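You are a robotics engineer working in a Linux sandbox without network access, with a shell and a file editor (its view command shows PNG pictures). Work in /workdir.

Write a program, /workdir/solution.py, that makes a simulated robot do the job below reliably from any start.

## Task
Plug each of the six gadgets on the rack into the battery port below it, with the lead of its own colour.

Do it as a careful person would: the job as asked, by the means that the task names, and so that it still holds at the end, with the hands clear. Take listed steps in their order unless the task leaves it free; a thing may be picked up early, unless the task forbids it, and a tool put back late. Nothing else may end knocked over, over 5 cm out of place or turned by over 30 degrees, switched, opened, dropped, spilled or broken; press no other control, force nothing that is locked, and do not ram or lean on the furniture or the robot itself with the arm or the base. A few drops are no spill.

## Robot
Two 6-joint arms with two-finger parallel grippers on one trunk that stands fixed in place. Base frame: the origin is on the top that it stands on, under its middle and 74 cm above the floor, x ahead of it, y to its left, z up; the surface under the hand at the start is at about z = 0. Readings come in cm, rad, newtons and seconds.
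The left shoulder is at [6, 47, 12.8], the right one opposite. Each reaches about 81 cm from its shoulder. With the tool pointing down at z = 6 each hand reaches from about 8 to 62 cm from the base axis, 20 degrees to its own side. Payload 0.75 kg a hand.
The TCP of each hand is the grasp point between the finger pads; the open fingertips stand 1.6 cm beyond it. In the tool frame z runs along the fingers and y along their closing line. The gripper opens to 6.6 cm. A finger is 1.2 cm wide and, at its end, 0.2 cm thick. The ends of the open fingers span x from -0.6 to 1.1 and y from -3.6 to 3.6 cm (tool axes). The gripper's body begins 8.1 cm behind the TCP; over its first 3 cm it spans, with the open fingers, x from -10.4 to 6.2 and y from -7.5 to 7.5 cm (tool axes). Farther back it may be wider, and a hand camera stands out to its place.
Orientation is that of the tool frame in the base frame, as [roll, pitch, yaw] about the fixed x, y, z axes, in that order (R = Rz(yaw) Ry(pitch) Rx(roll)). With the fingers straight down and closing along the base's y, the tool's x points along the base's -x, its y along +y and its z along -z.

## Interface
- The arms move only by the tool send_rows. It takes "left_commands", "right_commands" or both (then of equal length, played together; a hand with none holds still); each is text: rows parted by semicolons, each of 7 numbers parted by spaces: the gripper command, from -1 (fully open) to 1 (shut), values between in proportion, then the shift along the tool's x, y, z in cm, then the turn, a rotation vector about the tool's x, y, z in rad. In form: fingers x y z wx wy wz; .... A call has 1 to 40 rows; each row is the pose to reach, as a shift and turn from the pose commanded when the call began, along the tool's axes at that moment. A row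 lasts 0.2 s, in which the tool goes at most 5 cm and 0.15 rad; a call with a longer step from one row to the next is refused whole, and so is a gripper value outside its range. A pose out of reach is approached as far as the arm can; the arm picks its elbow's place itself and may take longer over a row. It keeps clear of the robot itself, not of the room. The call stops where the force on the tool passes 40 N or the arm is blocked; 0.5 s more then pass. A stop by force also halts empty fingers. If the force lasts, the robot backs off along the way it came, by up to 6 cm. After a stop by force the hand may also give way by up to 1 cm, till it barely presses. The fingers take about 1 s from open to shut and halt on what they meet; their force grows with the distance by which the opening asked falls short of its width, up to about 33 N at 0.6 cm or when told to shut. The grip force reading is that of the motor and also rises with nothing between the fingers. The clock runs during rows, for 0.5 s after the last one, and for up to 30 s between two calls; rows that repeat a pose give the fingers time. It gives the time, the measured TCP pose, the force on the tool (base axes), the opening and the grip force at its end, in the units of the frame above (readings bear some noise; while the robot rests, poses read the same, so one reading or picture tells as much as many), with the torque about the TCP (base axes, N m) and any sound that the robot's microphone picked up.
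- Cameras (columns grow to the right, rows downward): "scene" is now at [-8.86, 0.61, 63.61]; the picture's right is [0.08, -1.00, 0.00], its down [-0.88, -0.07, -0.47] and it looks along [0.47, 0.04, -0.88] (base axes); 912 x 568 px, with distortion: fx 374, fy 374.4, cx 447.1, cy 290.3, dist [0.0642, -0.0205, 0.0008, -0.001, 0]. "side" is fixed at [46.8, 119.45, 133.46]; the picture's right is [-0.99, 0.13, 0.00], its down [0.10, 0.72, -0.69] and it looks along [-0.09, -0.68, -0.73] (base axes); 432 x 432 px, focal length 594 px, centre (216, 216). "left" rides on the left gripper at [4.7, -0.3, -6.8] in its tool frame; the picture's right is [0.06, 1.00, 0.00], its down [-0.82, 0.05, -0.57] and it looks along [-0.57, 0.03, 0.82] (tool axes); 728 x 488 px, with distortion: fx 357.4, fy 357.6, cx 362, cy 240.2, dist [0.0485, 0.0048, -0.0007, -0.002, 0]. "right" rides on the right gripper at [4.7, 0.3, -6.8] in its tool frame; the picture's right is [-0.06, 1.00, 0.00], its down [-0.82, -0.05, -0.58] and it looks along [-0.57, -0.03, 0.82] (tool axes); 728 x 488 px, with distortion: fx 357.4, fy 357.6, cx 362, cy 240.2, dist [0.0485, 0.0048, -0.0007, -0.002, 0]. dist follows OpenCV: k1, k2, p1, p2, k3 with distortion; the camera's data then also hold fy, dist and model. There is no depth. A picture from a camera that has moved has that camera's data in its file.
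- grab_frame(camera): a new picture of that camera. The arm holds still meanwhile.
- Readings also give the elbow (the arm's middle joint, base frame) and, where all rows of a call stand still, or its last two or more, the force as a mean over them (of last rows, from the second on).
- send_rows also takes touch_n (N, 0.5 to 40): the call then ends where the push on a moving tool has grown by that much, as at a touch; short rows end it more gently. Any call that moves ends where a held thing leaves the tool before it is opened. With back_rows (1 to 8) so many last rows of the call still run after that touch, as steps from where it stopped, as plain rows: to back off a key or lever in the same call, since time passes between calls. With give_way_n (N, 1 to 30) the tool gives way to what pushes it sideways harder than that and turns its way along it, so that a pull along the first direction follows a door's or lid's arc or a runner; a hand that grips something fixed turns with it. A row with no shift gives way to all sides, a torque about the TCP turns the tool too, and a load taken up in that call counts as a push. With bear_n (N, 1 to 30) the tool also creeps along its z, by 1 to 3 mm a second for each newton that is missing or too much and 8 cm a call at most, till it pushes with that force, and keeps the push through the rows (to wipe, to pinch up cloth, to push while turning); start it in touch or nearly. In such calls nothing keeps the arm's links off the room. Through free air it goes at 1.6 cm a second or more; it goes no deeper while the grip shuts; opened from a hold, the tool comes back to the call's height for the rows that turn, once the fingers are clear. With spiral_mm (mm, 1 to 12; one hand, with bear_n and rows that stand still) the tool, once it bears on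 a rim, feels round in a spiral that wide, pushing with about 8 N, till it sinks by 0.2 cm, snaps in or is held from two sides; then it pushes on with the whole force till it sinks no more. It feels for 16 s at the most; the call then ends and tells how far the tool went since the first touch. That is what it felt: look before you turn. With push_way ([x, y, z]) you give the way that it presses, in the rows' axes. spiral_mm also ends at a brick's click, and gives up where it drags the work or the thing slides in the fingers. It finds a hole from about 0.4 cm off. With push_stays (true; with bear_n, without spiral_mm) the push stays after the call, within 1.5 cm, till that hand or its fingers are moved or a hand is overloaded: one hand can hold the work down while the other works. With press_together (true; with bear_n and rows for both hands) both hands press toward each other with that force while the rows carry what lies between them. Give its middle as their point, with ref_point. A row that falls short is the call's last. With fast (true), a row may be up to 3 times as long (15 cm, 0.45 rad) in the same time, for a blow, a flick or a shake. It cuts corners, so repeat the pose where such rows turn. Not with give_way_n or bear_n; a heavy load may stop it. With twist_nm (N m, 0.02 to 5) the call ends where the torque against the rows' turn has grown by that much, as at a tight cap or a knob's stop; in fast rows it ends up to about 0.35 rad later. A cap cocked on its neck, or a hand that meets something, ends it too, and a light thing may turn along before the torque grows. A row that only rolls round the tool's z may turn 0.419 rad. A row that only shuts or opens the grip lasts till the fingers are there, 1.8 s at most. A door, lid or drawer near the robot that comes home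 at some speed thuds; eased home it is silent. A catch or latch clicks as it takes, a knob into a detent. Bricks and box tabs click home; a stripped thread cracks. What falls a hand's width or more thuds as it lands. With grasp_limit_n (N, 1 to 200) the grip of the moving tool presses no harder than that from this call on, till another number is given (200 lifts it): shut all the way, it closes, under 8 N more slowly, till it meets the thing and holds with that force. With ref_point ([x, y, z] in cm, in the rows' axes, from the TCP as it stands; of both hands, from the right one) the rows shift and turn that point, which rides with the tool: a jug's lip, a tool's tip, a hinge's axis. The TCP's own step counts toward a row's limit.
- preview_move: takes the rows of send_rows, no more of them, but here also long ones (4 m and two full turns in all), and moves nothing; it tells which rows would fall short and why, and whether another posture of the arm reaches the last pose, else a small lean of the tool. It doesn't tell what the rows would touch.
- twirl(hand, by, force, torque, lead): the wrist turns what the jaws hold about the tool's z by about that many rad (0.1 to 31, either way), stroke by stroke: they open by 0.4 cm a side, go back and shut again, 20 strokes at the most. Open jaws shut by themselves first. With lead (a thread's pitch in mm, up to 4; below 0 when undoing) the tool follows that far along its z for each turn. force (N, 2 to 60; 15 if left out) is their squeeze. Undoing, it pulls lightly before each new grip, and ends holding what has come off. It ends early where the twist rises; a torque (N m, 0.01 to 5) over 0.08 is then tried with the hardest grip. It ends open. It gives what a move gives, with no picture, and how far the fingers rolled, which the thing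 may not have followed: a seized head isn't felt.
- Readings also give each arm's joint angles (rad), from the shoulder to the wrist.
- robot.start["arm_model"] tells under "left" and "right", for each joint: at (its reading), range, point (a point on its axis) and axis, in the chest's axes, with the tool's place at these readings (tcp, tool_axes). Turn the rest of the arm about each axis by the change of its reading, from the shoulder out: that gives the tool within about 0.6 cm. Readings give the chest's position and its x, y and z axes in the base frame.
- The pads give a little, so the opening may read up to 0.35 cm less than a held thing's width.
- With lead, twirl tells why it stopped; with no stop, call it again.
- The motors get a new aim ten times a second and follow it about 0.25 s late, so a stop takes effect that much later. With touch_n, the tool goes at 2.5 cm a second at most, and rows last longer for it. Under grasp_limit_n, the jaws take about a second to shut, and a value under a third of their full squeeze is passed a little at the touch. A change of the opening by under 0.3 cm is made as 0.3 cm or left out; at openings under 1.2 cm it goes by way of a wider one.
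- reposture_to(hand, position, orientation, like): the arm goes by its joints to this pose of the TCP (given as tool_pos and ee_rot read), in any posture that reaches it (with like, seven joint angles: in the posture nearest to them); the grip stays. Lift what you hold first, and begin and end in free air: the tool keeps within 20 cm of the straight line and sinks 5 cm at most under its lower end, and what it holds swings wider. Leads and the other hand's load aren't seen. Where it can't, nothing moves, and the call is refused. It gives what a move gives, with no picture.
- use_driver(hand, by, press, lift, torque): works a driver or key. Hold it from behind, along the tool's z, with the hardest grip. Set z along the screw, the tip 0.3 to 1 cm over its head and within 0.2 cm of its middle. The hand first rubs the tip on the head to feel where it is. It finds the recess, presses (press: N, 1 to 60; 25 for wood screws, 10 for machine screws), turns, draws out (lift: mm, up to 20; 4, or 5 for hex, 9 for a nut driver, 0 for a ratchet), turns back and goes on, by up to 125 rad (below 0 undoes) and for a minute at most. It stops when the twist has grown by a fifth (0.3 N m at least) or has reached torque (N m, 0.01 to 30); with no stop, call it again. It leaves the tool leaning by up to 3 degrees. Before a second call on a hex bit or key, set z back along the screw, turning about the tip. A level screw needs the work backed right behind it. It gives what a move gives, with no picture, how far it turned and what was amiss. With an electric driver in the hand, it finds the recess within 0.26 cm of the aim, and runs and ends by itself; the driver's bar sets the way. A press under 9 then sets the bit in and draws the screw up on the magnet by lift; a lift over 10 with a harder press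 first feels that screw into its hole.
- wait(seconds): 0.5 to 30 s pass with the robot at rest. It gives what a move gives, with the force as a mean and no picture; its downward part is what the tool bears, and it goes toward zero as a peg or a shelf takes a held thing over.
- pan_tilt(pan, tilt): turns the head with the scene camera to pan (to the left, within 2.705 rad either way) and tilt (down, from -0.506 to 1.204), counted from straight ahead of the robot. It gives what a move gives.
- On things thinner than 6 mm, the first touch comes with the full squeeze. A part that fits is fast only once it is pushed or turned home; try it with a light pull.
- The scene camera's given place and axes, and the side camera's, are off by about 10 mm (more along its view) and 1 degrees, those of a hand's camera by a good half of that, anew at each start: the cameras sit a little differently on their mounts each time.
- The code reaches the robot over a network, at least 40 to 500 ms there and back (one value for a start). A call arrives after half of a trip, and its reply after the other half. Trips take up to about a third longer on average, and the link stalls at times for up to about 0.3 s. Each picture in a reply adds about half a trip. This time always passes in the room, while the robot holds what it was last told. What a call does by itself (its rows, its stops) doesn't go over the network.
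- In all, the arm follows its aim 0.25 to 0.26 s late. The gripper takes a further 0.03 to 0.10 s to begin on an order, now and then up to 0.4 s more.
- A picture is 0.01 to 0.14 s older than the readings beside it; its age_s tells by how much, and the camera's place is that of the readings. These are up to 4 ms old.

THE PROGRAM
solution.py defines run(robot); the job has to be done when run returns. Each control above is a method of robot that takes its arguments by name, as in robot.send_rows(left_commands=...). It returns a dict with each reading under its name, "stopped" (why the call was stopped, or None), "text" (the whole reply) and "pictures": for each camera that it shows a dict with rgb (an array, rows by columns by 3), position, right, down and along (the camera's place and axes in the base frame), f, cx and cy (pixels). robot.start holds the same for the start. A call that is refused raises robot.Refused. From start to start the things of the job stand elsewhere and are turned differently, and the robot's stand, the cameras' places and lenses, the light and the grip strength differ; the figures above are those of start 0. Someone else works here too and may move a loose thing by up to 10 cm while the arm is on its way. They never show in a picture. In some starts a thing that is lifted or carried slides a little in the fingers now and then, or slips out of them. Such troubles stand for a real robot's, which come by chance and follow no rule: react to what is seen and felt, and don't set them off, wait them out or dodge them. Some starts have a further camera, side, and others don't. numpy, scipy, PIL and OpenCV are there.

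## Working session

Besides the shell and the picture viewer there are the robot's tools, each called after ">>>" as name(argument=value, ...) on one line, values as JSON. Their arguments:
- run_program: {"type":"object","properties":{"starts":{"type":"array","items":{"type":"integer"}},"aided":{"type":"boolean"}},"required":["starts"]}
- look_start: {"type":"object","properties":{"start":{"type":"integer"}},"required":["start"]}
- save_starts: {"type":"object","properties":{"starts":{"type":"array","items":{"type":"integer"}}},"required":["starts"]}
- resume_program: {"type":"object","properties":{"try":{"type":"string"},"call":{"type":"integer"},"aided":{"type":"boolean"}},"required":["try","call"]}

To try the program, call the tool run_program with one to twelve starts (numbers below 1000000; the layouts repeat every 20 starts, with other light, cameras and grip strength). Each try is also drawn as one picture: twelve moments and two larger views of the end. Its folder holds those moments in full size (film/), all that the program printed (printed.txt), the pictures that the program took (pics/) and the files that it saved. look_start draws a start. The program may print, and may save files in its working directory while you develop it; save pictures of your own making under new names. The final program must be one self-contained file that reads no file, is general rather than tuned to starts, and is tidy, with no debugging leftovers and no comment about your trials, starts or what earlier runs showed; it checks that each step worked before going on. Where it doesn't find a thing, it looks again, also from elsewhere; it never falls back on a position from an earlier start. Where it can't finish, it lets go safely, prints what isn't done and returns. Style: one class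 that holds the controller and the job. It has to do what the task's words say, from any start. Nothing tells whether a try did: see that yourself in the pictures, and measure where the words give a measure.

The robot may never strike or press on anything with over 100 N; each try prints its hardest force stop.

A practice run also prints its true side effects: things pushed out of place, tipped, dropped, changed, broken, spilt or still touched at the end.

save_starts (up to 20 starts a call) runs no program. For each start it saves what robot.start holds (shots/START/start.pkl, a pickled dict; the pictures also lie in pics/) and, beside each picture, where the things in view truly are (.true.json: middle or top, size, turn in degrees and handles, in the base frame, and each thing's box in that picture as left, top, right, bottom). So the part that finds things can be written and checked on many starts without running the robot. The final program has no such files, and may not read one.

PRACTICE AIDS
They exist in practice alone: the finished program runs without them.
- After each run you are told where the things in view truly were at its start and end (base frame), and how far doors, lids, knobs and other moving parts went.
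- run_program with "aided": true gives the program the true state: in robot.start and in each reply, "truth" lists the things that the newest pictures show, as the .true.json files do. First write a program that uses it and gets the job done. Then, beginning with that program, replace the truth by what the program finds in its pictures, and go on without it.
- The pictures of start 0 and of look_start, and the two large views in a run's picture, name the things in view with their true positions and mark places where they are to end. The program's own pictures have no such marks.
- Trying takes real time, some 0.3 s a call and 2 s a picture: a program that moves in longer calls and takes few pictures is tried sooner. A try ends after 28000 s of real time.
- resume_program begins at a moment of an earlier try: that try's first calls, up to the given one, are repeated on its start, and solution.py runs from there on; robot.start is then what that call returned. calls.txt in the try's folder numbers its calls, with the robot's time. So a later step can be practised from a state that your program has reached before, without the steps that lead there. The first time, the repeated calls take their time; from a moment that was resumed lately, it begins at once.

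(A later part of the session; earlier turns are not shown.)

View /tmp/m0.png

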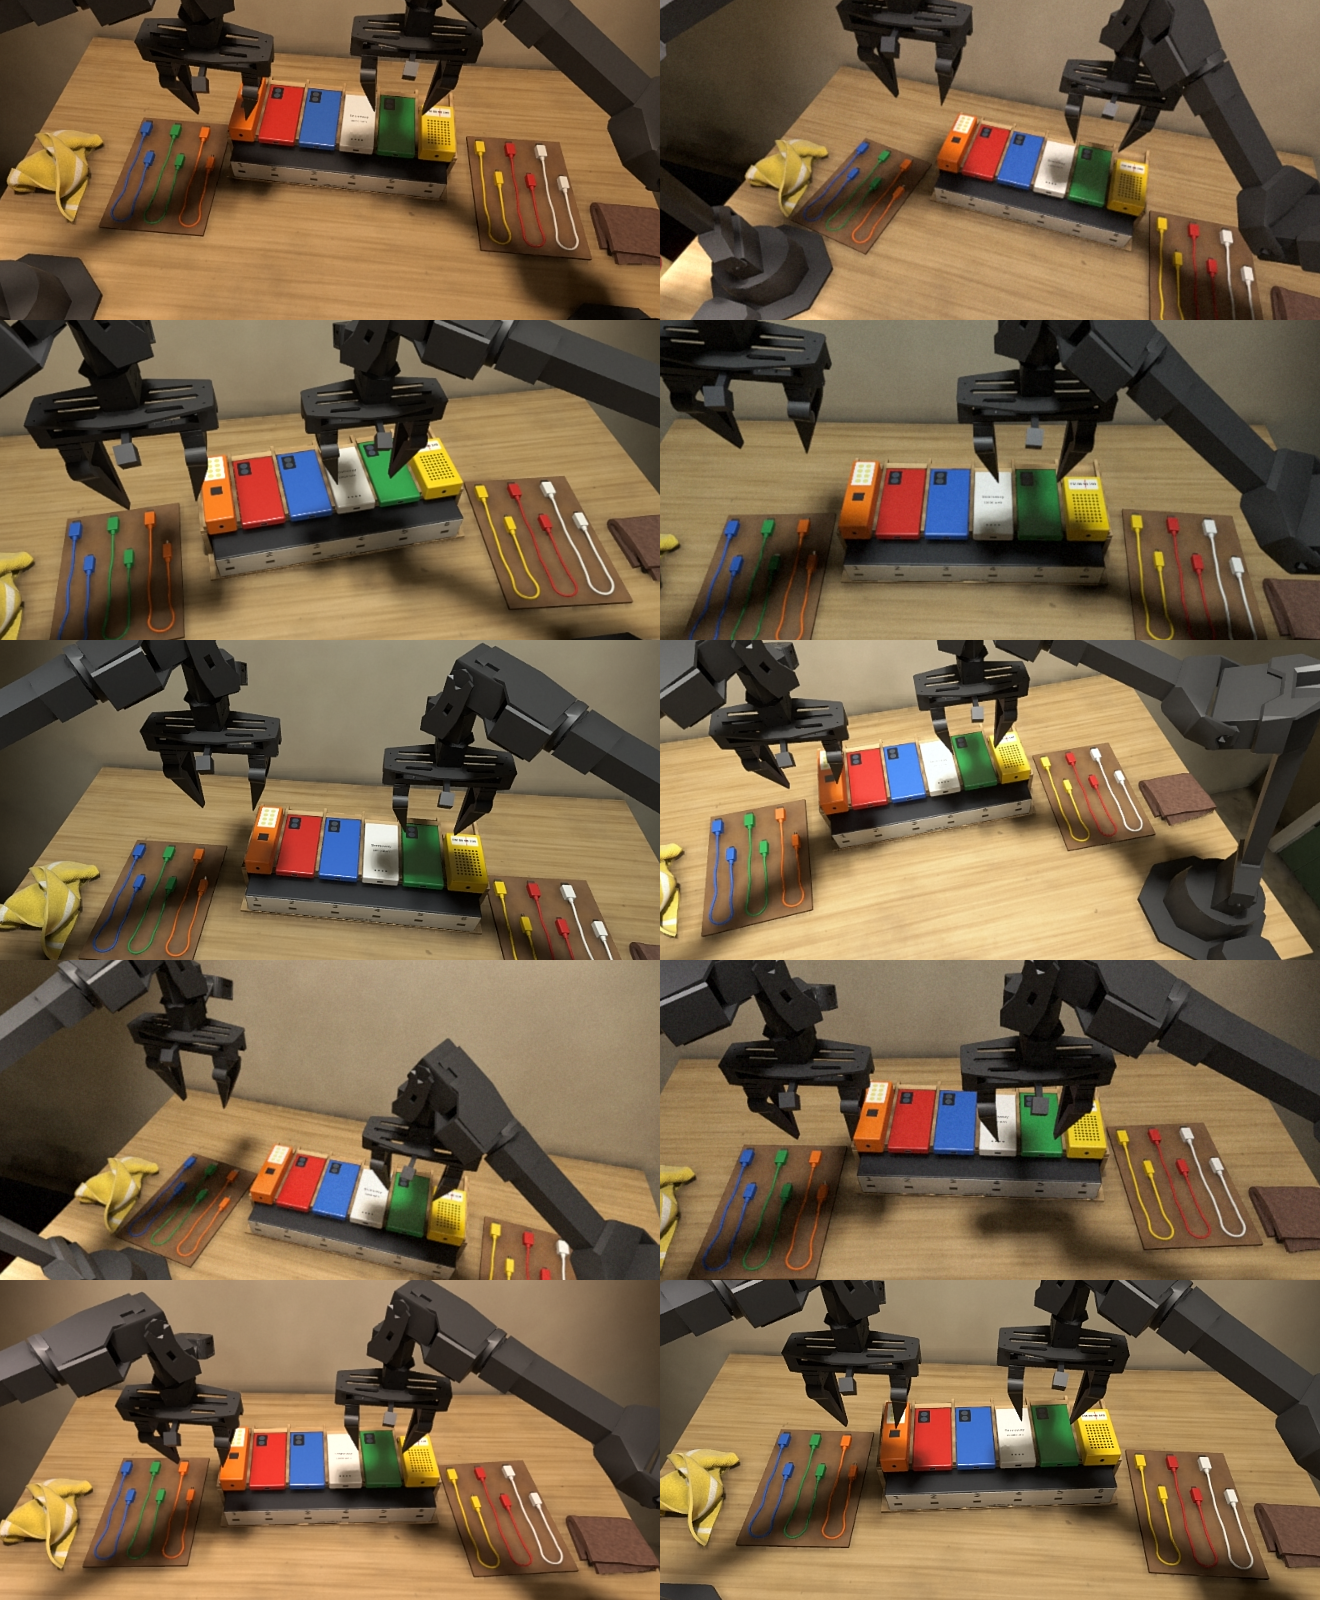

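View /tmp/m1.png

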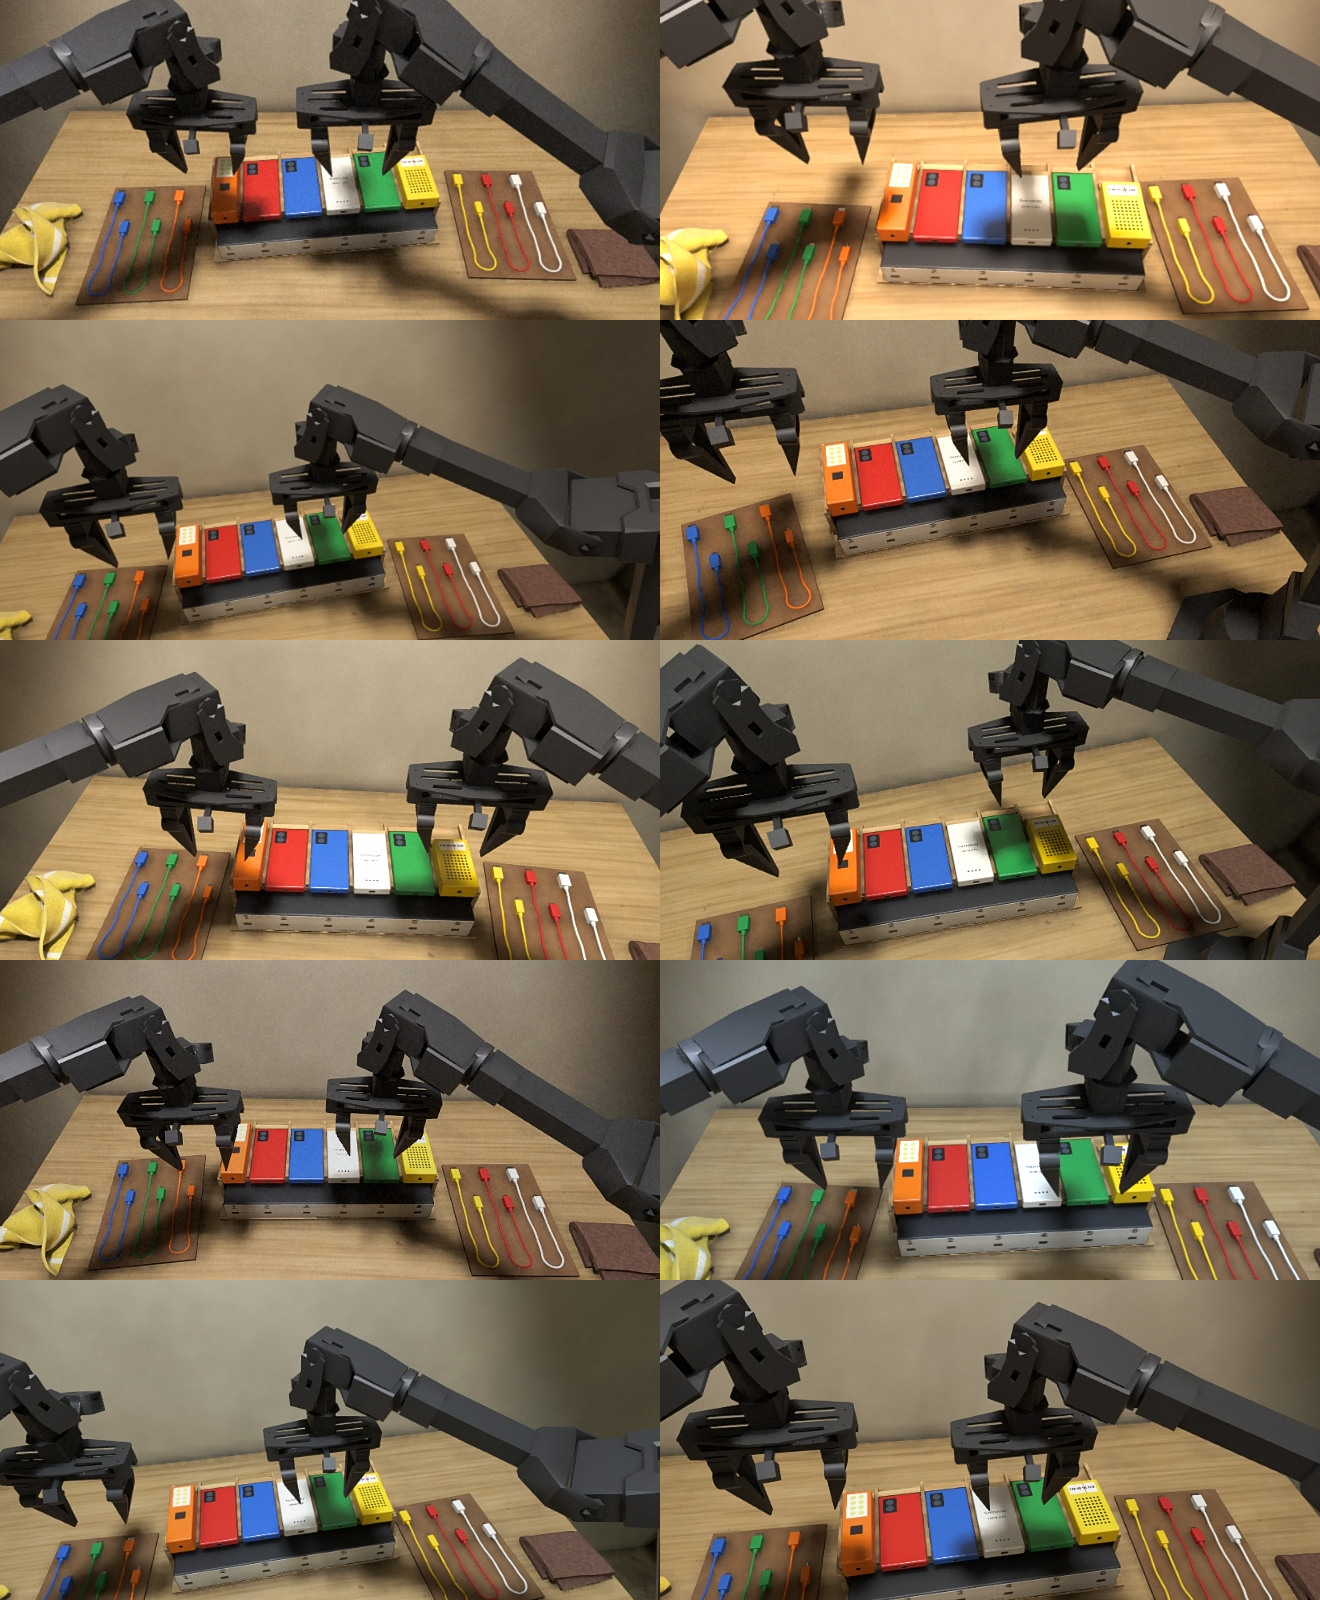

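```bash
cd /workdir; python3 -c "
import json,glob,collections,pickle
c=collections.Counter()
for f in glob.glob('shots/*/pics/*.true.json'):
    for t in json.load(open(f))['things']: c[t['name']]+=1
print(c)
for s in range(20):
    T={t['name']:t for t in json.load(open(f'shots/{s}/pics/000_scene.true.json'))['things']}
    d=pickle.load(open(f'shots/{s}/start.pkl','rb'))
    p=d['pictures']
    print(s,T['green wide plug']['centre'],T['green wide plug']['yaw'],T['red wide plug']['centre'],T['red wide plug']['yaw'],d['chest position'],d['head pan, tilt'],p['scene']['position'],p['scene']['f'],p['left']['f'],p['right']['f'],p['left']['rgb'].shape,d['left_width'], d['arm_model']['left']['point'][0])
"
python3 -c "
import cv2,numpy as np
ims=[cv2.imread(f'shots/{s}/pics/000_{c}.png') for s in (3,8,11) for c in ('right','left')]
cv2.imwrite('/tmp/m0.png',np.vstack([np.hstack(ims[i*2:i*2+2]) for i in range(3)]))
i=cv2.imread('shots/11/pics/000_scene.png')
cv2.imwrite('/tmp/m1.png',cv2.resize(i[190:400,330:790],None,fx=3.4,fy=3.4,interpolation=cv2.INTER_CUBIC))
"
```

```text
Counter({'orange lead': 80, 'orange wide plug': 80, 'orange round plug': 80, 'red lead': 80, 'red wide plug': 80, 'red narrow plug': 80, 'blue lead': 80, 'blue wide plug': 80, 'blue narrow plug': 80, 'white lead': 80, 'white wide plug': 80, 'white narrow plug': 80, 'green lead': 80, 'green wide plug': 80, 'green narrow plug': 80, 'yellow lead': 80})
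0 [46.0, 33.9, 1.2] -90.0 [47.9, -35.6, 1.2] -90.0 [-0.0, -0.01, 12.81] [0.084, 1.079] [-8.86  0.61 63.61] 374.0 357.4 357.4 (488, 728, 3) 6.6 [6.0, 47.0, -4.8]
1 [39.6, 39.4, 1.2] -99.0 [39.5, -30.3, 1.2] -87.0 [-0.02, -0.01, 12.81] [0.286, 1.052] [-8.92  2.09 63.81] 342.1 357.4 357.4 (488, 728, 3) 6.59 [6.0, 47.0, -4.8]
2 [47.0, 25.8, 1.2] -86.0 [45.0, -45.8, 1.2] -94.0 [-0.01, 0.01, 12.79] [-0.15, 0.941] [-7.88 -1.22 64.68] 453.9 357.4 357.4 (488, 728, 3) 6.61 [6.0, 47.0, -4.8]
3 [39.9, 38.5, 1.2] -87.0 [41.8, -32.0, 1.2] -94.0 [-0.01, -0.03, 12.8] [0.021, 0.956] [-7.9   0.16 64.56] 454.0 357.4 357.4 (488, 728, 3) 6.6 [6.0, 47.0, -4.8]
4 [42.6, 35.9, 1.2] -89.0 [40.6, -35.4, 1.2] -88.0 [-0.0, 0.0, 12.8] [0.108, 0.894] [-7.52  0.92 65.08] 397.9 357.4 357.4 (488, 728, 3) 6.59 [6.0, 47.0, -4.8]
5 [45.6, 35.2, 1.2] -88.0 [46.5, -36.5, 1.2] -92.0 [0.0, -0.0, 12.81] [-0.23, 1.105] [-9.22 -1.58 63.44] 360.2 357.4 357.4 (488, 728, 3) 6.59 [6.0, 47.0, -4.8]
6 [40.2, 45.5, 1.2] -96.0 [41.4, -25.9, 1.2] -92.0 [-0.01, 0.01, 12.8] [0.295, 0.904] [-7.9   2.47 64.99] 356.1 357.4 357.4 (488, 728, 3) 6.59 [6.0, 47.0, -4.8]
7 [45.0, 33.5, 1.2] -92.0 [48.6, -35.7, 1.2] -89.0 [0.01, -0.0, 12.78] [-0.031, 0.958] [-7.91 -0.25 64.54] 443.8 357.4 357.4 (488, 728, 3) 6.6 [6.0, 47.0, -4.8]
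8 [47.1, 35.9, 1.2] -88.0 [47.0, -34.4, 1.2] -85.0 [0.01, 0.01, 12.82] [0.019, 0.965] [-7.86  0.15 64.33] 391.2 357.4 357.4 (488, 728, 3) 6.61 [6.0, 47.0, -4.8]
9 [47.2, 34.5, 1.2] -89.0 [45.2, -36.1, 1.2] -90.0 [-0.02, -0.01, 12.79] [0.033, 0.984] [-8.11  0.27 64.33] 409.3 357.4 357.4 (488, 728, 3) 6.59 [6.0, 47.0, -4.8]
10 [44.9, 34.9, 1.2] -88.0 [49.2, -36.6, 1.2] -92.0 [-0.01, -0.01, 12.8] [-0.002, 0.956] [-7.890e+00 -2.000e-02  6.456e+01] 386.0 357.4 357.4 (488, 728, 3) 6.6 [6.0, 47.0, -4.8]
11 [40.4, 30.1, 1.2] -95.0 [43.5, -39.7, 1.2] -89.0 [0.0, 0.0, 12.8] [-0.024, 0.974] [-8.03 -0.21 64.41] 427.7 357.4 357.4 (488, 728, 3) 6.6 [6.0, 47.0, -4.8]
12 [48.4, 34.5, 1.2] -95.0 [45.9, -35.9, 1.2] -95.0 [0.01, -0.0, 12.8] [-0.182, 0.831] [-7.21 -1.61 65.63] 366.4 357.4 357.4 (488, 728, 3) 6.59 [6.0, 47.0, -4.8]
13 [47.0, 31.3, 1.2] -78.0 [47.7, -40.8, 1.2] -88.0 [0.02, -0.01, 12.8] [-0.211, 0.997] [-8.36 -1.65 64.23] 426.4 357.4 357.4 (488, 728, 3) 6.6 [6.0, 47.0, -4.8]
14 [48.0, 34.7, 1.2] -90.0 [49.2, -35.7, 1.2] -94.0 [0.0, 0.01, 12.78] [0.089, 0.885] [-7.44  0.78 65.16] 426.6 357.4 357.4 (488, 728, 3) 6.6 [6.0, 47.0, -4.8]
15 [40.7, 25.5, 1.2] -91.0 [39.7, -46.5, 1.2] -92.0 [-0.01, -0.01, 12.82] [-0.279, 0.909] [-7.89 -2.33 64.95] 419.7 357.4 357.4 (488, 728, 3) 6.6 [6.0, 47.0, -4.8]
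16 [48.5, 36.9, 1.2] -83.0 [48.2, -35.3, 1.2] -89.0 [0.01, 0.01, 12.78] [0.012, 0.906] [-7.55  0.1  64.97] 391.8 357.4 357.4 (488, 728, 3) 6.6 [6.0, 47.0, -4.8]
17 [47.9, 29.1, 1.2] -95.0 [47.7, -39.6, 1.2] -89.0 [0.02, 0.01, 12.82] [0.003, 0.859] [-7.240e+00  4.000e-02  6.537e+01] 467.7 357.4 357.4 (488, 728, 3) 6.59 [6.0, 47.0, -4.8]
18 [48.3, 34.1, 1.2] -94.0 [46.0, -34.5, 1.2] -86.0 [-0.01, -0.0, 12.8] [-0.171, 0.845] [-7.29 -1.52 65.5 ] 396.8 357.4 357.4 (488, 728, 3) 6.6 [6.0, 47.0, -4.8]
19 [48.3, 31.0, 1.2] -89.0 [49.3, -40.6, 1.2] -91.0 [-0.01, -0.01, 12.81] [-0.103, 0.838] [-7.16 -0.91 65.56] 467.6 357.4 357.4 (488, 728, 3) 6.6 [6.0, 47.0, -4.8]
```

View /tmp/m0.png

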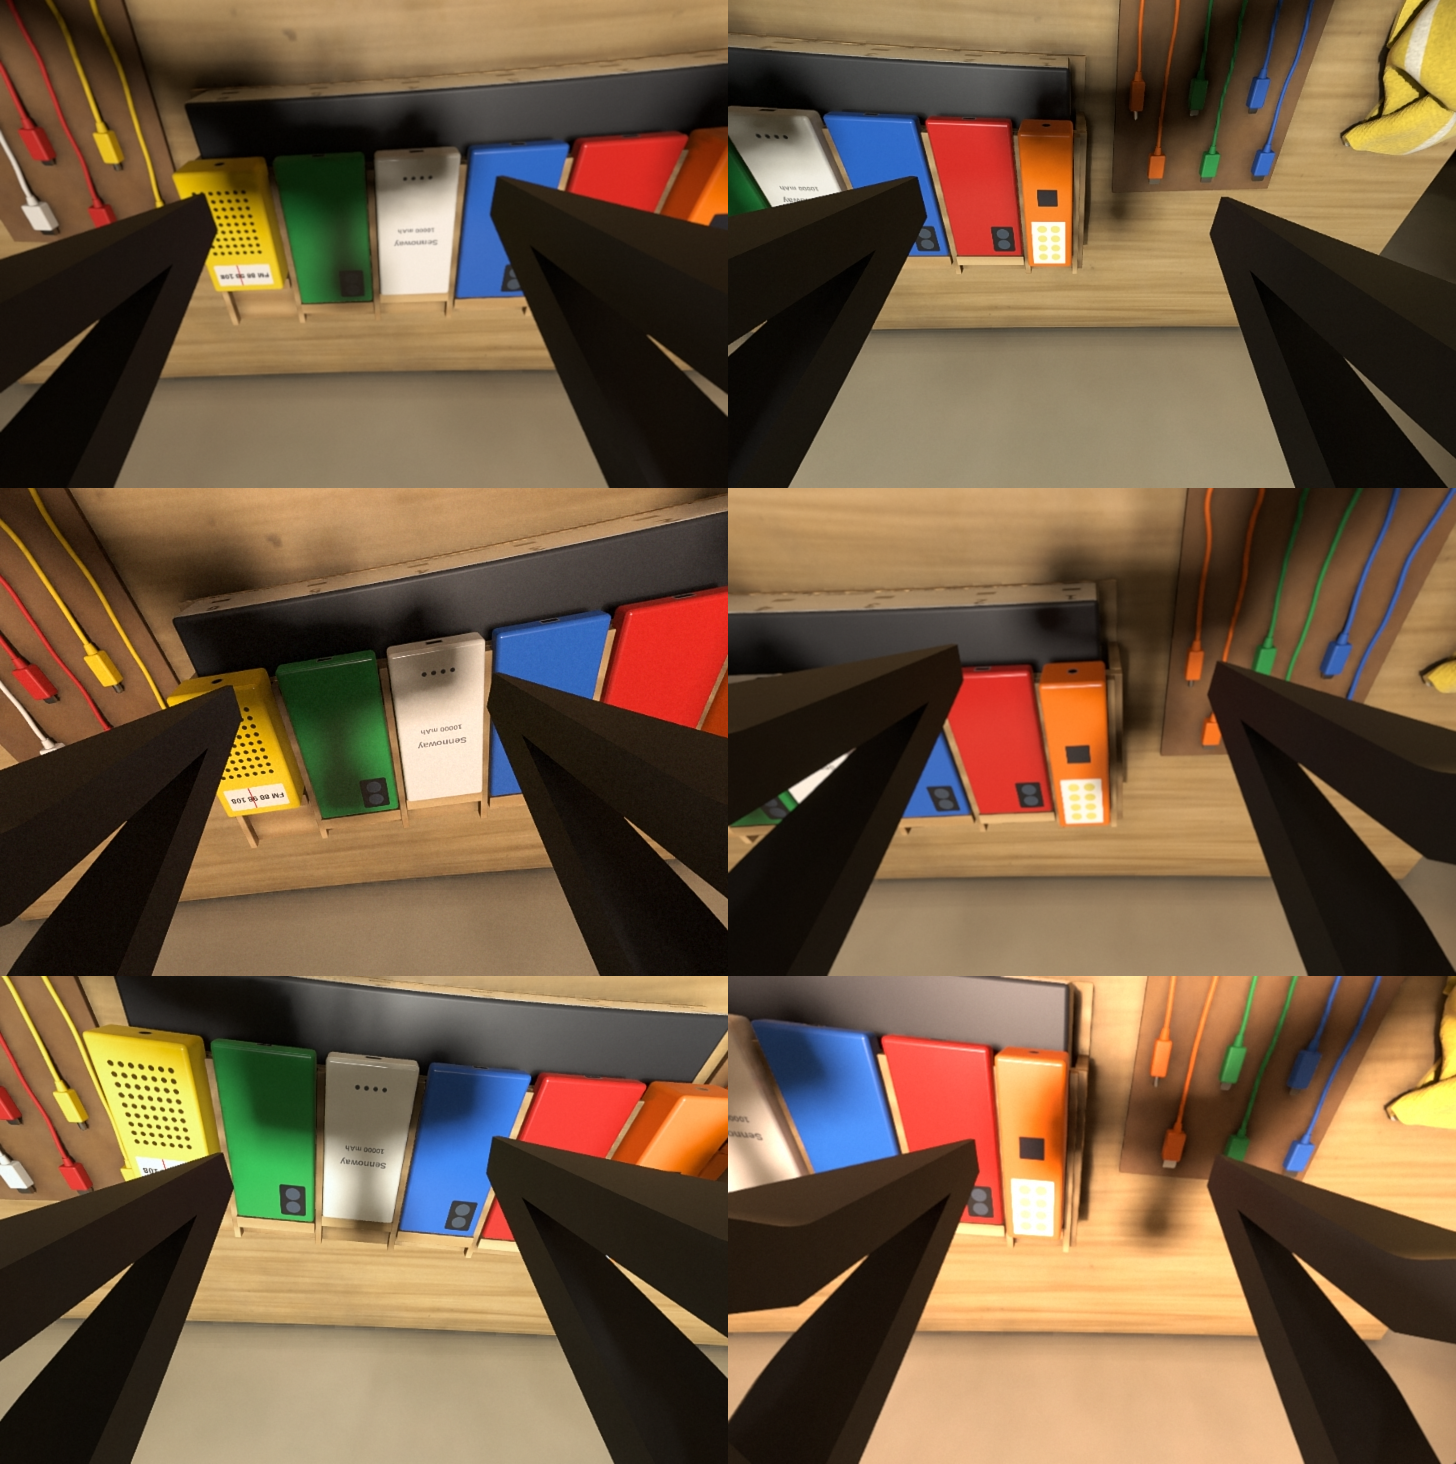

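View /tmp/m1.png

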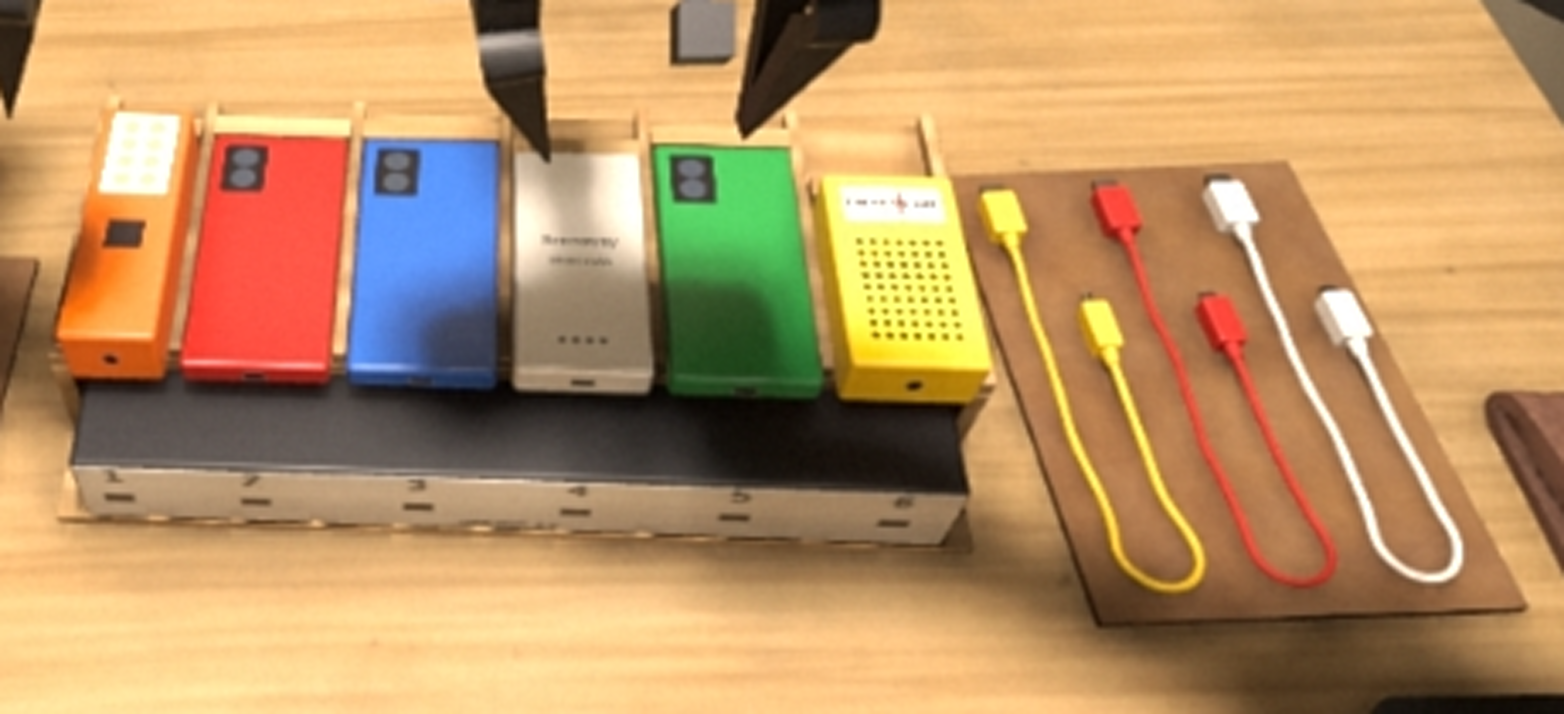

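```bash
mkdir -p /workdir/dev; cd /workdir; cat > dev/xbase.py <<'E'
import numpy as np, pickle, time, os
from scipy.spatial.transform import Rotation as Rot
def tool_R(yaw=0., tilt=0., roll=0.):
    """fingers down, camera behind; tilt>0 points fingers forward"""
    return (Rot.from_euler('z',yaw)*Rot.from_euler('x',roll)*Rot.from_euler('y',-tilt)).as_matrix()@np.diag([-1.,1,-1])
class X:
    def __init__(s,robot):
        s.r=robot; s.last=robot.start; s.log=[]
        s.cmd={h:s.pose(h) for h in('left','right')}
        s.g={h:(-1. if s.last[h+'_width']>6 else 1.) for h in('left','right')}
    def pose(s,h):
        return np.array(s.last[h+'_tool_pos'],float),Rot.from_euler('xyz',s.last[h+'_ee_rot']).as_matrix()
    def note(s,tag,h):
        p,R=s.pose(h); c,C=s.cmd[h]; l=s.last
        print(f"{tag} t={l['time_s']} {h} p={p.round(2)} err={(p-c).round(2)} rerr={np.degrees(Rot.from_matrix(R@C.T).as_rotvec()).round(1)} F={l[h+'_contact_force']} w={l[h+'_width']} gf={l[h+'_finger_force']} stop={l['stopped']} pics={list(l.get('pictures',{}))}")
    def move(s,h,p=None,R=None,g=None,v=3.,w=0.12,hold=0,tag='mv',**kw):
        p0,R0=s.cmd[h]
        p=p0 if p is None else np.array(p,float); R=R0 if R is None else R
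        if g is not None: s.g[h]=g
        d=R0.T@(p-p0); rv=Rot.from_matrix(R0.T@R).as_rotvec()
        n=int(max(1,np.ceil(np.linalg.norm(d)/v),np.ceil(np.linalg.norm(rv)/w)))
        n=min(n,40-hold)
        fr=[(i+1)/n for i in range(n)]+[1]*hold
        rows=';'.join(' '.join(f'{x:.4f}' for x in [s.g[h],*(d*f),*(rv*f)]) for f in fr)
        s.last=s.r.send_rows(**{h+'_commands':rows},**kw)
        s.cmd[h]=(p,R); s.note(tag,h)
        return s.last
    def pic(s,c,tag=''):
        r=s.r.grab_frame(camera=c)
        d={k:v for k,v in r.items() if k!='pictures'}; d['pic']=r['pictures'][c]; d['cam']=c; d['tag']=tag
        for k,v in s.last.items():
            if k!='pictures': d.setdefault(k,v)
        s.log.append(d); return r
    def save(s):
        pickle.dump(s.log,open('log.pkl','wb'))
E
cat dev/xbase.py > solution.py; cat >> solution.py <<'E'
def run(robot):
    x=X(robot); t0=time.time()
    print(os.getcwd(), [a for a in dir(robot) if not a.startswith('_')])
    print(robot.start.get('truth'))
    r=x.move('left',[28,33,20],tool_R(0,0.2)); print(r['text']); print(r.keys())
    x.move('right',[28,-35,20],tool_R(0,0.2))
    r=x.pic('scene'); print(r['text']); print(r.keys()); print(time.time()-t0)
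    x.pic('left'); x.pic('right')
    x.move('left',[40,30,7],tool_R(0,0.2)); x.pic('left')
    x.move('left',[38,25.5,4.5],tool_R(0,0.0)); x.pic('left')
    x.move('left',[38.5,31.5,4.5],tool_R(0,-0.3)); x.pic('left')
    x.move('left',[46,34,4.5],tool_R(0,-0.3)); x.pic('left')
    x.move('left',[28,30,14],tool_R(0,0.4))
    for y in (18,10,2):
        x.move('left',[26,y,14],tool_R(0,0.45)); r=x.pic('left')
        x.move('left',[31,y,7],tool_R(0,0.55)); r=x.pic('left')
    print(r.get('truth'))
    x.move('left',[28,33,20],tool_R(0,0.2))
    for y in (-20,-12,-4):
        x.move('right',[26,y,14],tool_R(0,0.45)); r=x.pic('right')
        x.move('right',[31,y,7],tool_R(0,0.55)); r=x.pic('right')
    print(time.time()-t0)
    x.save()
E
```

```text
(no output)
```

>>> run_program(starts=[0], aided=true)

```text
start 0: the program ran to its end; ended at 36 s after 39 calls; force stops 0; side effects: none; picture: runs/002_start0/film.png
truly, at the start (base frame, cm): orange lead middle [32.2, 26.7, 0.9]; orange wide plug middle [45.9, 27.8, 1.2], turned -90.0 degrees; orange round plug middle [38.4, 25.0, 1.2], turned -90.0 degrees; red lead middle [34.2, -36.7, 0.9]; red wide plug middle [47.9, -35.6, 1.2], turned -90.0 degrees; red narrow plug middle [40.2, -38.4, 1.2], turned -90.0 degrees; blue lead middle [32.2, 38.9, 0.9]; blue wide plug middle [46.0, 40.0, 1.2], turned -90.0 degrees; blue narrow plug middle [38.2, 37.2, 1.2], turned -90.0 degrees; white lead middle [34.2, -42.7, 0.9]; white wide plug middle [47.9, -41.7, 1.2], turned -90.0 degrees; white narrow plug middle [40.2, -44.5, 1.2], turned -90.0 degrees; green lead middle [32.2, 32.9, 0.9]; green wide plug middle [46.0, 33.9, 1.2], turned -90.0 degrees; green narrow plug middle [38.2,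 31.1, 1.2], turned -90.0 degrees; yellow lead middle [34.2, -30.6, 0.9]
truly, at the end (base frame, cm): orange lead middle [32.2, 26.7, 0.9]; orange wide plug middle [45.9, 27.8, 1.2], turned -90.0 degrees; orange round plug middle [38.4, 25.0, 1.2], turned -90.0 degrees; red lead middle [34.2, -36.7, 0.9]; red wide plug middle [47.9, -35.6, 1.2], turned -90.0 degrees; red narrow plug middle [40.2, -38.4, 1.2], turned -90.0 degrees; blue lead middle [32.2, 38.9, 0.9]; blue wide plug middle [46.0, 40.0, 1.2], turned -90.0 degrees; blue narrow plug middle [38.2, 37.2, 1.2], turned -90.0 degrees; white lead middle [34.2, -42.7, 0.9]; white wide plug middle [47.9, -41.7, 1.2], turned -90.0 degrees; white narrow plug middle [40.2, -44.5, 1.2], turned -90.0 degrees; green lead middle [32.2, 32.9, 0.9]; green wide plug middle [46.0, 33.9, 1.2], turned -90.0 degrees; green narrow plug middle [38.2, 31.1, 1.2], turned -90.0 degrees; yellow lead middle [34.2, -30.6, 0.9]
2], 'size': [1.4, 1.2, 4.2], 'yaw': -90.0, 'tilt': 90, 'foot_top_z': [0.6, 1.8]}, {'name': 'blue lead', 'centre': [32.2, 38.9, 0.9], 'corners': [[43.9, 40.0, 1.2], [24.5, 39.8, 0.8], [24.6, 37.2, 0.8], [43.9, 40.0, 1.2]], 'top_z': 1.2}, {'name': 'blue wide plug', 'centre': [46.0, 40.0, 1.2], 'size': [1.7, 1.2, 4.5], 'yaw': -90.0, 'tilt': 90, 'foot_top_z': [0.6, 1.8]}, {'name': 'blue narrow plug', 'centre': [38.2, 37.2, 1.2], 'size': [1.4, 1.2, 4.2], 'yaw': -90.0, 'tilt': 90, 'foot_top_z': [0.6, 1.8]}, {'name': 'white lead', 'centre': [34.2, -42.7, 0.9], 'corners': [[45.9, -41.7, 1.2], [26.4, -41.8, 0.8], [26.6, -43.9, 0.8], [45.9, -41.7, 1.2]], 'top_z': 1.2}, {'name': 'white wide plug', 'centre': [47.9, -41.7, 1.2], 'size': [1.7, 1.2, 4.5], 'yaw': -90.0, 'tilt': 90, 'foot_top_z': [0.6, 1.8]}, {'name': 'white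 narrow plug', 'centre': [40.2, -44.5, 1.2], 'size': [1.4, 1.2, 4.2], 'yaw': -90.0, 'tilt': 90, 'foot_top_z': [0.6, 1.8]}, {'name': 'green lead', 'centre': [32.2, 32.9, 0.9], 'corners': [[43.9, 33.9, 1.2], [24.4, 33.8, 0.8], [24.6, 31.6, 0.8], [43.9, 33.9, 1.2]], 'top_z': 1.2}, {'name': 'green wide plug', 'centre': [46.0, 33.9, 1.2], 'size': [1.7, 1.2, 4.5], 'yaw': -90.0, 'tilt': 90, 'foot_top_z': [0.6, 1.8]}, {'name': 'green narrow plug', 'centre': [38.2, 31.1, 1.2], 'size': [1.4, 1.2, 4.2], 'yaw': -90.0, 'tilt': 90, 'foot_top_z': [0.6, 1.8]}, {'name': 'yellow lead', 'centre': [34.2, -30.6, 0.9], 'corners': [[45.9, -29.5, 1.2], [26.7, -29.8, 0.8], [26.5, -32.3, 0.8], [45.9, -29.5, 1.2]], 'top_z': 1.2}]
mv t=26.5 left p=[28.1  32.78 20.03] err=[ 0.1  -0.22  0.03] rerr=[-0.3 -0.1 -0. ] F=[4.1, -2.4, 1.1] w=6.6 gf=0.1 stop=None pics=[]
mv t=28.3 right p=[ 25.72 -20.4   14.02] err=[-0.28 -0.4   0.02] rerr=[0.1 0.  0.1] F=[-2.4, -4.7, -1.0] w=6.6 gf=0.1 stop=None pics=[]
mv t=29.8 right p=[ 30.99 -19.8    7.51] err=[-0.01  0.2   0.51] rerr=[ 0.9 -0.1 -0.3] F=[0.6, 1.5, 2.5] w=6.6 gf=0.0 stop=None pics=[]
mv t=31.5 right p=[ 25.99 -12.27  14.16] err=[-0.01 -0.27  0.16] rerr=[ 0.3 -0.5 -0.2] F=[-1.6, -4.7, -1.0] w=6.6 gf=0.1 stop=None pics=[]
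mv t=33.0 right p=[ 30.95 -11.9    7.56] err=[-0.05  0.1   0.56] rerr=[ 0.5 -0.3 -0.3] F=[0.1, 1.0, 2.8] w=6.6 gf=0.0 stop=None pics=[]
mv t=34.6 right p=[26.01 -4.27 14.1 ] err=[ 0.01 -0.27  0.1 ] rerr=[ 0.  -0.5  0. ] F=[-1.0, -7.9, -1.5] w=6.6 gf=0.1 stop=None pics=[]
mv t=36.1 right p=[30.94 -3.84  7.58] err=[-0.06  0.16  0.58] rerr=[ 0.4 -0.2 -0.1] F=[-0.3, 1.2, 2.7] w=6.6 gf=0.1 stop=None pics=[]
35.12611627578735
```

```bash
cd /workdir; ls -R runs/002_start0 | head -80; cut -c1-400 runs/002_start0/printed.txt; head -20 runs/002_start0/calls.txt | cut -c1-200
cat > dev/mont.py <<'E'
import sys,cv2,numpy as np
def mont(ims,cols=2,scale=1.):
    ims=[cv2.resize(i,None,fx=scale,fy=scale,interpolation=cv2.INTER_AREA if scale<1 else cv2.INTER_CUBIC) for i in ims]
    h=max(i.shape[0] for i in ims); w=max(i.shape[1] for i in ims)
    rows=(len(ims)+cols-1)//cols
    o=np.zeros((rows*h,cols*w,3),np.uint8)
    for k,i in enumerate(ims): o[k//cols*h:k//cols*h+i.shape[0],k%cols*w:k%cols*w+i.shape[1]]=i
    return o
if __name__=='__main__':
    out,cols,scale=sys.argv[1],int(sys.argv[2]),float(sys.argv[3])
    ims=[]
    for f in sys.argv[4:]:
        i=cv2.imread(f); cv2.putText(i,f.split('/')[-1][:-4],(5,22),0,0.7,(0,255,255),2); ims.append(i)
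    cv2.imwrite(out,mont(ims,cols,scale))
E
```

```text
runs/002_start0:
calls.txt
film
film.png
log.pkl
pics
printed.txt
solution.py

runs/002_start0/film:
00_0s.png
01_5s.png
02_5s.png
03_10s.png
04_15s.png
05_15s.png
06_22s.png
07_22s.png
08_28s.png
09_35s.png
10_35s.png
11_36s.png

runs/002_start0/pics:
000_left.json
000_left.png
000_right.json
000_right.png
000_scene.json
000_scene.png
000_side.json
000_side.png
003_scene.json
003_scene.png
004_left.json
004_left.png
005_right.json
005_right.png
007_left.json
007_left.png
009_left.json
009_left.png
012_left.json
012_left.png
014_left.json
014_left.png
018_left.json
018_left.png
020_left.json
020_left.png
022_left.json
022_left.png
024_left.json
024_left.png
027_left.json
027_left.png
029_left.json
029_left.png
033_right.json
033_right.png
035_right.json
035_right.png
037_right.json
037_right.png
039_right.json
039_right.png
042_right.json
042_right.png
044_right.json
044_right.png
/workdir/runs/002_start0 ['Refused', 'start']
[{'name': 'orange lead', 'centre': [32.2, 26.7, 0.9], 'corners': [[43.9, 27.8, 1.2], [24.7, 27.5, 0.8], [24.5, 24.9, 0.8], [43.9, 27.8, 1.2]], 'top_z': 1.2}, {'name': 'orange wide plug', 'centre': [45.9, 27.8, 1.2], 'size': [1.7, 1.2, 4.5], 'yaw': -90.0, 'tilt': 90, 'foot_top_z': [0.6, 1.8]}, {'name': 'orange round plug', 'centre': [38.4, 25.0, 1.2], 'size': [1.3, 1.2, 4.6], 'yaw': -90.0, 'tilt': 
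mv t=2.0 left p=[27.94 32.8  19.91] err=[-0.06 -0.2  -0.09] rerr=[-0.3  0.6  0.3] F=[3.7, -2.7, 2.4] w=6.6 gf=0.1 stop=None pics=[]
time_s: 2.0
left_tool_pos: [27.94, 32.8, 19.91]
left_ee_rot: [-3.136, 0.19, -3.136]
left_contact_force: [3.7, -2.7, 2.4]
left_wrist_torque: [0.08, 0.25, 0.01]
left_width: 6.6
left_finger_force: 0.1
left_joint angles: [0.66, -0.421, 0.0, 2.096, -0.115, 1.316, 0.684]
left_elbow: [0.59, 51.2, 42.61]
right_tool_pos: [34.5, -7.46, 23.82]
right_ee_rot: [-3.128, -0.008, -3.138]
right_contact_force: [3.9, 6.1, 3.9]
right_wrist_torque: [-0.1, 0.13, 0.02]
right_width: 6.6
right_finger_force: 0.0
right_joint angles: [0.946, 0.524, 0.0, 0.777, 0.0, 1.857, 0.942]
right_elbow: [17.79, -30.61, 35.8]
left joints allow a turn about the tool's z of: [3.665, -2.269]
chest position: [-0.0, -0.01, 12.81]
chest axes: [[1.0, 0.0, 0.0], [0.0, 1.0, 0.0], [0.0, 0.0, 1.0]]
head pan, tilt: [0.084, 1.079]
dict_keys(['stopped', 'text', 'time_s', 'left_tool_pos', 'left_ee_rot', 'left_contact_force', 'left_wrist_torque', 'left_width', 'left_finger_force', 'left_joint angles', 'left_elbow', 'right_tool_pos', 'right_ee_rot', 'right_contact_force', 'right_wrist_torque', 'right_width', 'right_finger_force', 'right_joint angles', 'right_elbow', "left joints allow a turn about the tool's z of", 'chest posit
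mv t=4.7 right p=[ 28.02 -34.91  19.97] err=[ 0.02  0.09 -0.03] rerr=[0.6 0.2 0.1] F=[3.3, 2.2, 2.8] w=6.6 gf=0.0 stop=None pics=[]
taken
dict_keys(['stopped', 'text', 'taken', 'truth', 'pictures'])
3.754554510116577
mv t=7.2 left p=[39.52 29.94  7.03] err=[-0.48 -0.06  0.03] rerr=[-0.4  0.6  0.3] F=[-3.6, 2.2, 0.1] w=6.6 gf=0.0 stop=None pics=[]
mv t=8.5 left p=[38.1  26.27  4.65] err=[0.1  0.77 0.15] rerr=[ 0.1 -0.3  0.6] F=[-7.4, 9.7, 4.5] w=6.5 gf=0.0 stop=None pics=[]
mv t=10.0 left p=[38.28 31.44  4.58] err=[-0.22 -0.06  0.08] rerr=[-0.4 -0.3 -0. ] F=[-6.3, 1.9, -0.6] w=6.6 gf=0.2 stop=None pics=[]
mv t=11.5 left p=[45.75 33.83  4.54] err=[-0.25 -0.17  0.04] rerr=[-0.7  0.1  0.1] F=[-6.3, 2.4, -0.5] w=6.6 gf=0.0 stop=None pics=[]
mv t=13.7 left p=[28.15 29.72 14.  ] err=[ 0.15 -0.28  0.  ] rerr=[-0.6  0.2  0.1] F=[3.5, -3.3, 0.5] w=6.6 gf=0.0 stop=None pics=[]
mv t=15.4 left p=[25.92 18.35 13.97] err=[-0.08  0.35 -0.03] rerr=[-0.1  0.1  0.3] F=[-1.8, 4.3, -0.9] w=6.6 gf=0.0 stop=None pics=[]
mv t=16.9 left p=[30.95 17.81  7.48] err=[-0.05 -0.19  0.48] rerr=[-0.4 -0.2 -0.1] F=[0.2, -0.7, 2.4] w=6.6 gf=0.0 stop=None pics=[]
mv t=18.5 left p=[26.1  10.24 14.1 ] err=[0.1  0.24 0.1 ] rerr=[-0.1 -0.3  0.1] F=[-2.0, 5.4, -0.8] w=6.6 gf=0.0 stop=None pics=[]
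mv t=20.0 left p=[31.04  9.87  7.41] err=[ 0.04 -0.13  0.41] rerr=[-0.1 -0.   0. ] F=[-0.1, -0.7, 2.5] w=6.6 gf=0.0 stop=None pics=[]
mv t=21.7 left p=[26.06  2.22 14.  ] err=[0.06 0.22 0.  ] rerr=[-0.2 -0.4  0.1] F=[-1.5, 7.7, -0.8] w=6.6 gf=0.1 stop=None pics=[]
mv t=23.2 left p=[31.07  1.9   7.42] err=[ 0.07 -0.1   0.42] rerr=[-0.4 -0.   0.1] F=[0.1, -0.5, 1.7] w=6.6 gf=0.0 stop=None pics=[]
[{'name': 'orange lead', 'centre': [32.2, 26.7, 0.9], 'corners': [[43.9, 27.8, 1.2], [24.7, 27.5, 0.8], [24.5, 24.9, 0.8], [43.9, 27.8, 1.2]], 'top_z': 1.2}, {'name': 'orange wide plug', 'centre': [45.9, 27.8, 1.2], 'size': [1.7, 1.2, 4.5], 'yaw': -90.0, 'tilt': 90, 'foot_top_z': [0.6, 1.8]}, {'name': 'orange round plug', 'centre': [38.4, 25.0, 1.2], 'size': [1.3, 1.2, 4.6], 'yaw': -90.0, 'tilt': 
mv t=26.5 left p=[28.1  32.78 20.03] err=[ 0.1  -0.22  0.03] rerr=[-0.3 -0.1 -0. ] F=[4.1, -2.4, 1.1] w=6.6 gf=0.1 stop=None pics=[]
mv t=28.3 right p=[ 25.72 -20.4   14.02] err=[-0.28 -0.4   0.02] rerr=[0.1 0.  0.1] F=[-2.4, -4.7, -1.0] w=6.6 gf=0.1 stop=None pics=[]
mv t=29.8 right p=[ 30.99 -19.8    7.51] err=[-0.01  0.2   0.51] rerr=[ 0.9 -0.1 -0.3] F=[0.6, 1.5, 2.5] w=6.6 gf=0.0 stop=None pics=[]
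mv t=31.5 right p=[ 25.99 -12.27  14.16] err=[-0.01 -0.27  0.16] rerr=[ 0.3 -0.5 -0.2] F=[-1.6, -4.7, -1.0] w=6.6 gf=0.1 stop=None pics=[]
mv t=33.0 right p=[ 30.95 -11.9    7.56] err=[-0.05  0.1   0.56] rerr=[ 0.5 -0.3 -0.3] F=[0.1, 1.0, 2.8] w=6.6 gf=0.0 stop=None pics=[]
mv t=34.6 right p=[26.01 -4.27 14.1 ] err=[ 0.01 -0.27  0.1 ] rerr=[ 0.  -0.5  0. ] F=[-1.0, -7.9, -1.5] w=6.6 gf=0.1 stop=None pics=[]
mv t=36.1 right p=[30.94 -3.84  7.58] err=[-0.06  0.16  0.58] rerr=[ 0.4 -0.2 -0.1] F=[-0.3, 1.2, 2.7] w=6.6 gf=0.1 stop=None pics=[]
35.12611627578735
1 2.0 s send_rows
2 4.7 s send_rows
3 4.8 s grab_frame
4 5.1 s grab_frame
5 5.3 s grab_frame
6 7.2 s send_rows
7 7.4 s grab_frame
8 8.5 s send_rows
9 8.7 s grab_frame
10 10.0 s send_rows
11 10.1 s grab_frame
12 11.5 s send_rows
13 11.6 s grab_frame
14 13.7 s send_rows
15 15.4 s send_rows
16 15.5 s grab_frame
17 16.9 s send_rows
18 17.0 s grab_frame
19 18.5 s send_rows
20 18.7 s grab_frame
```

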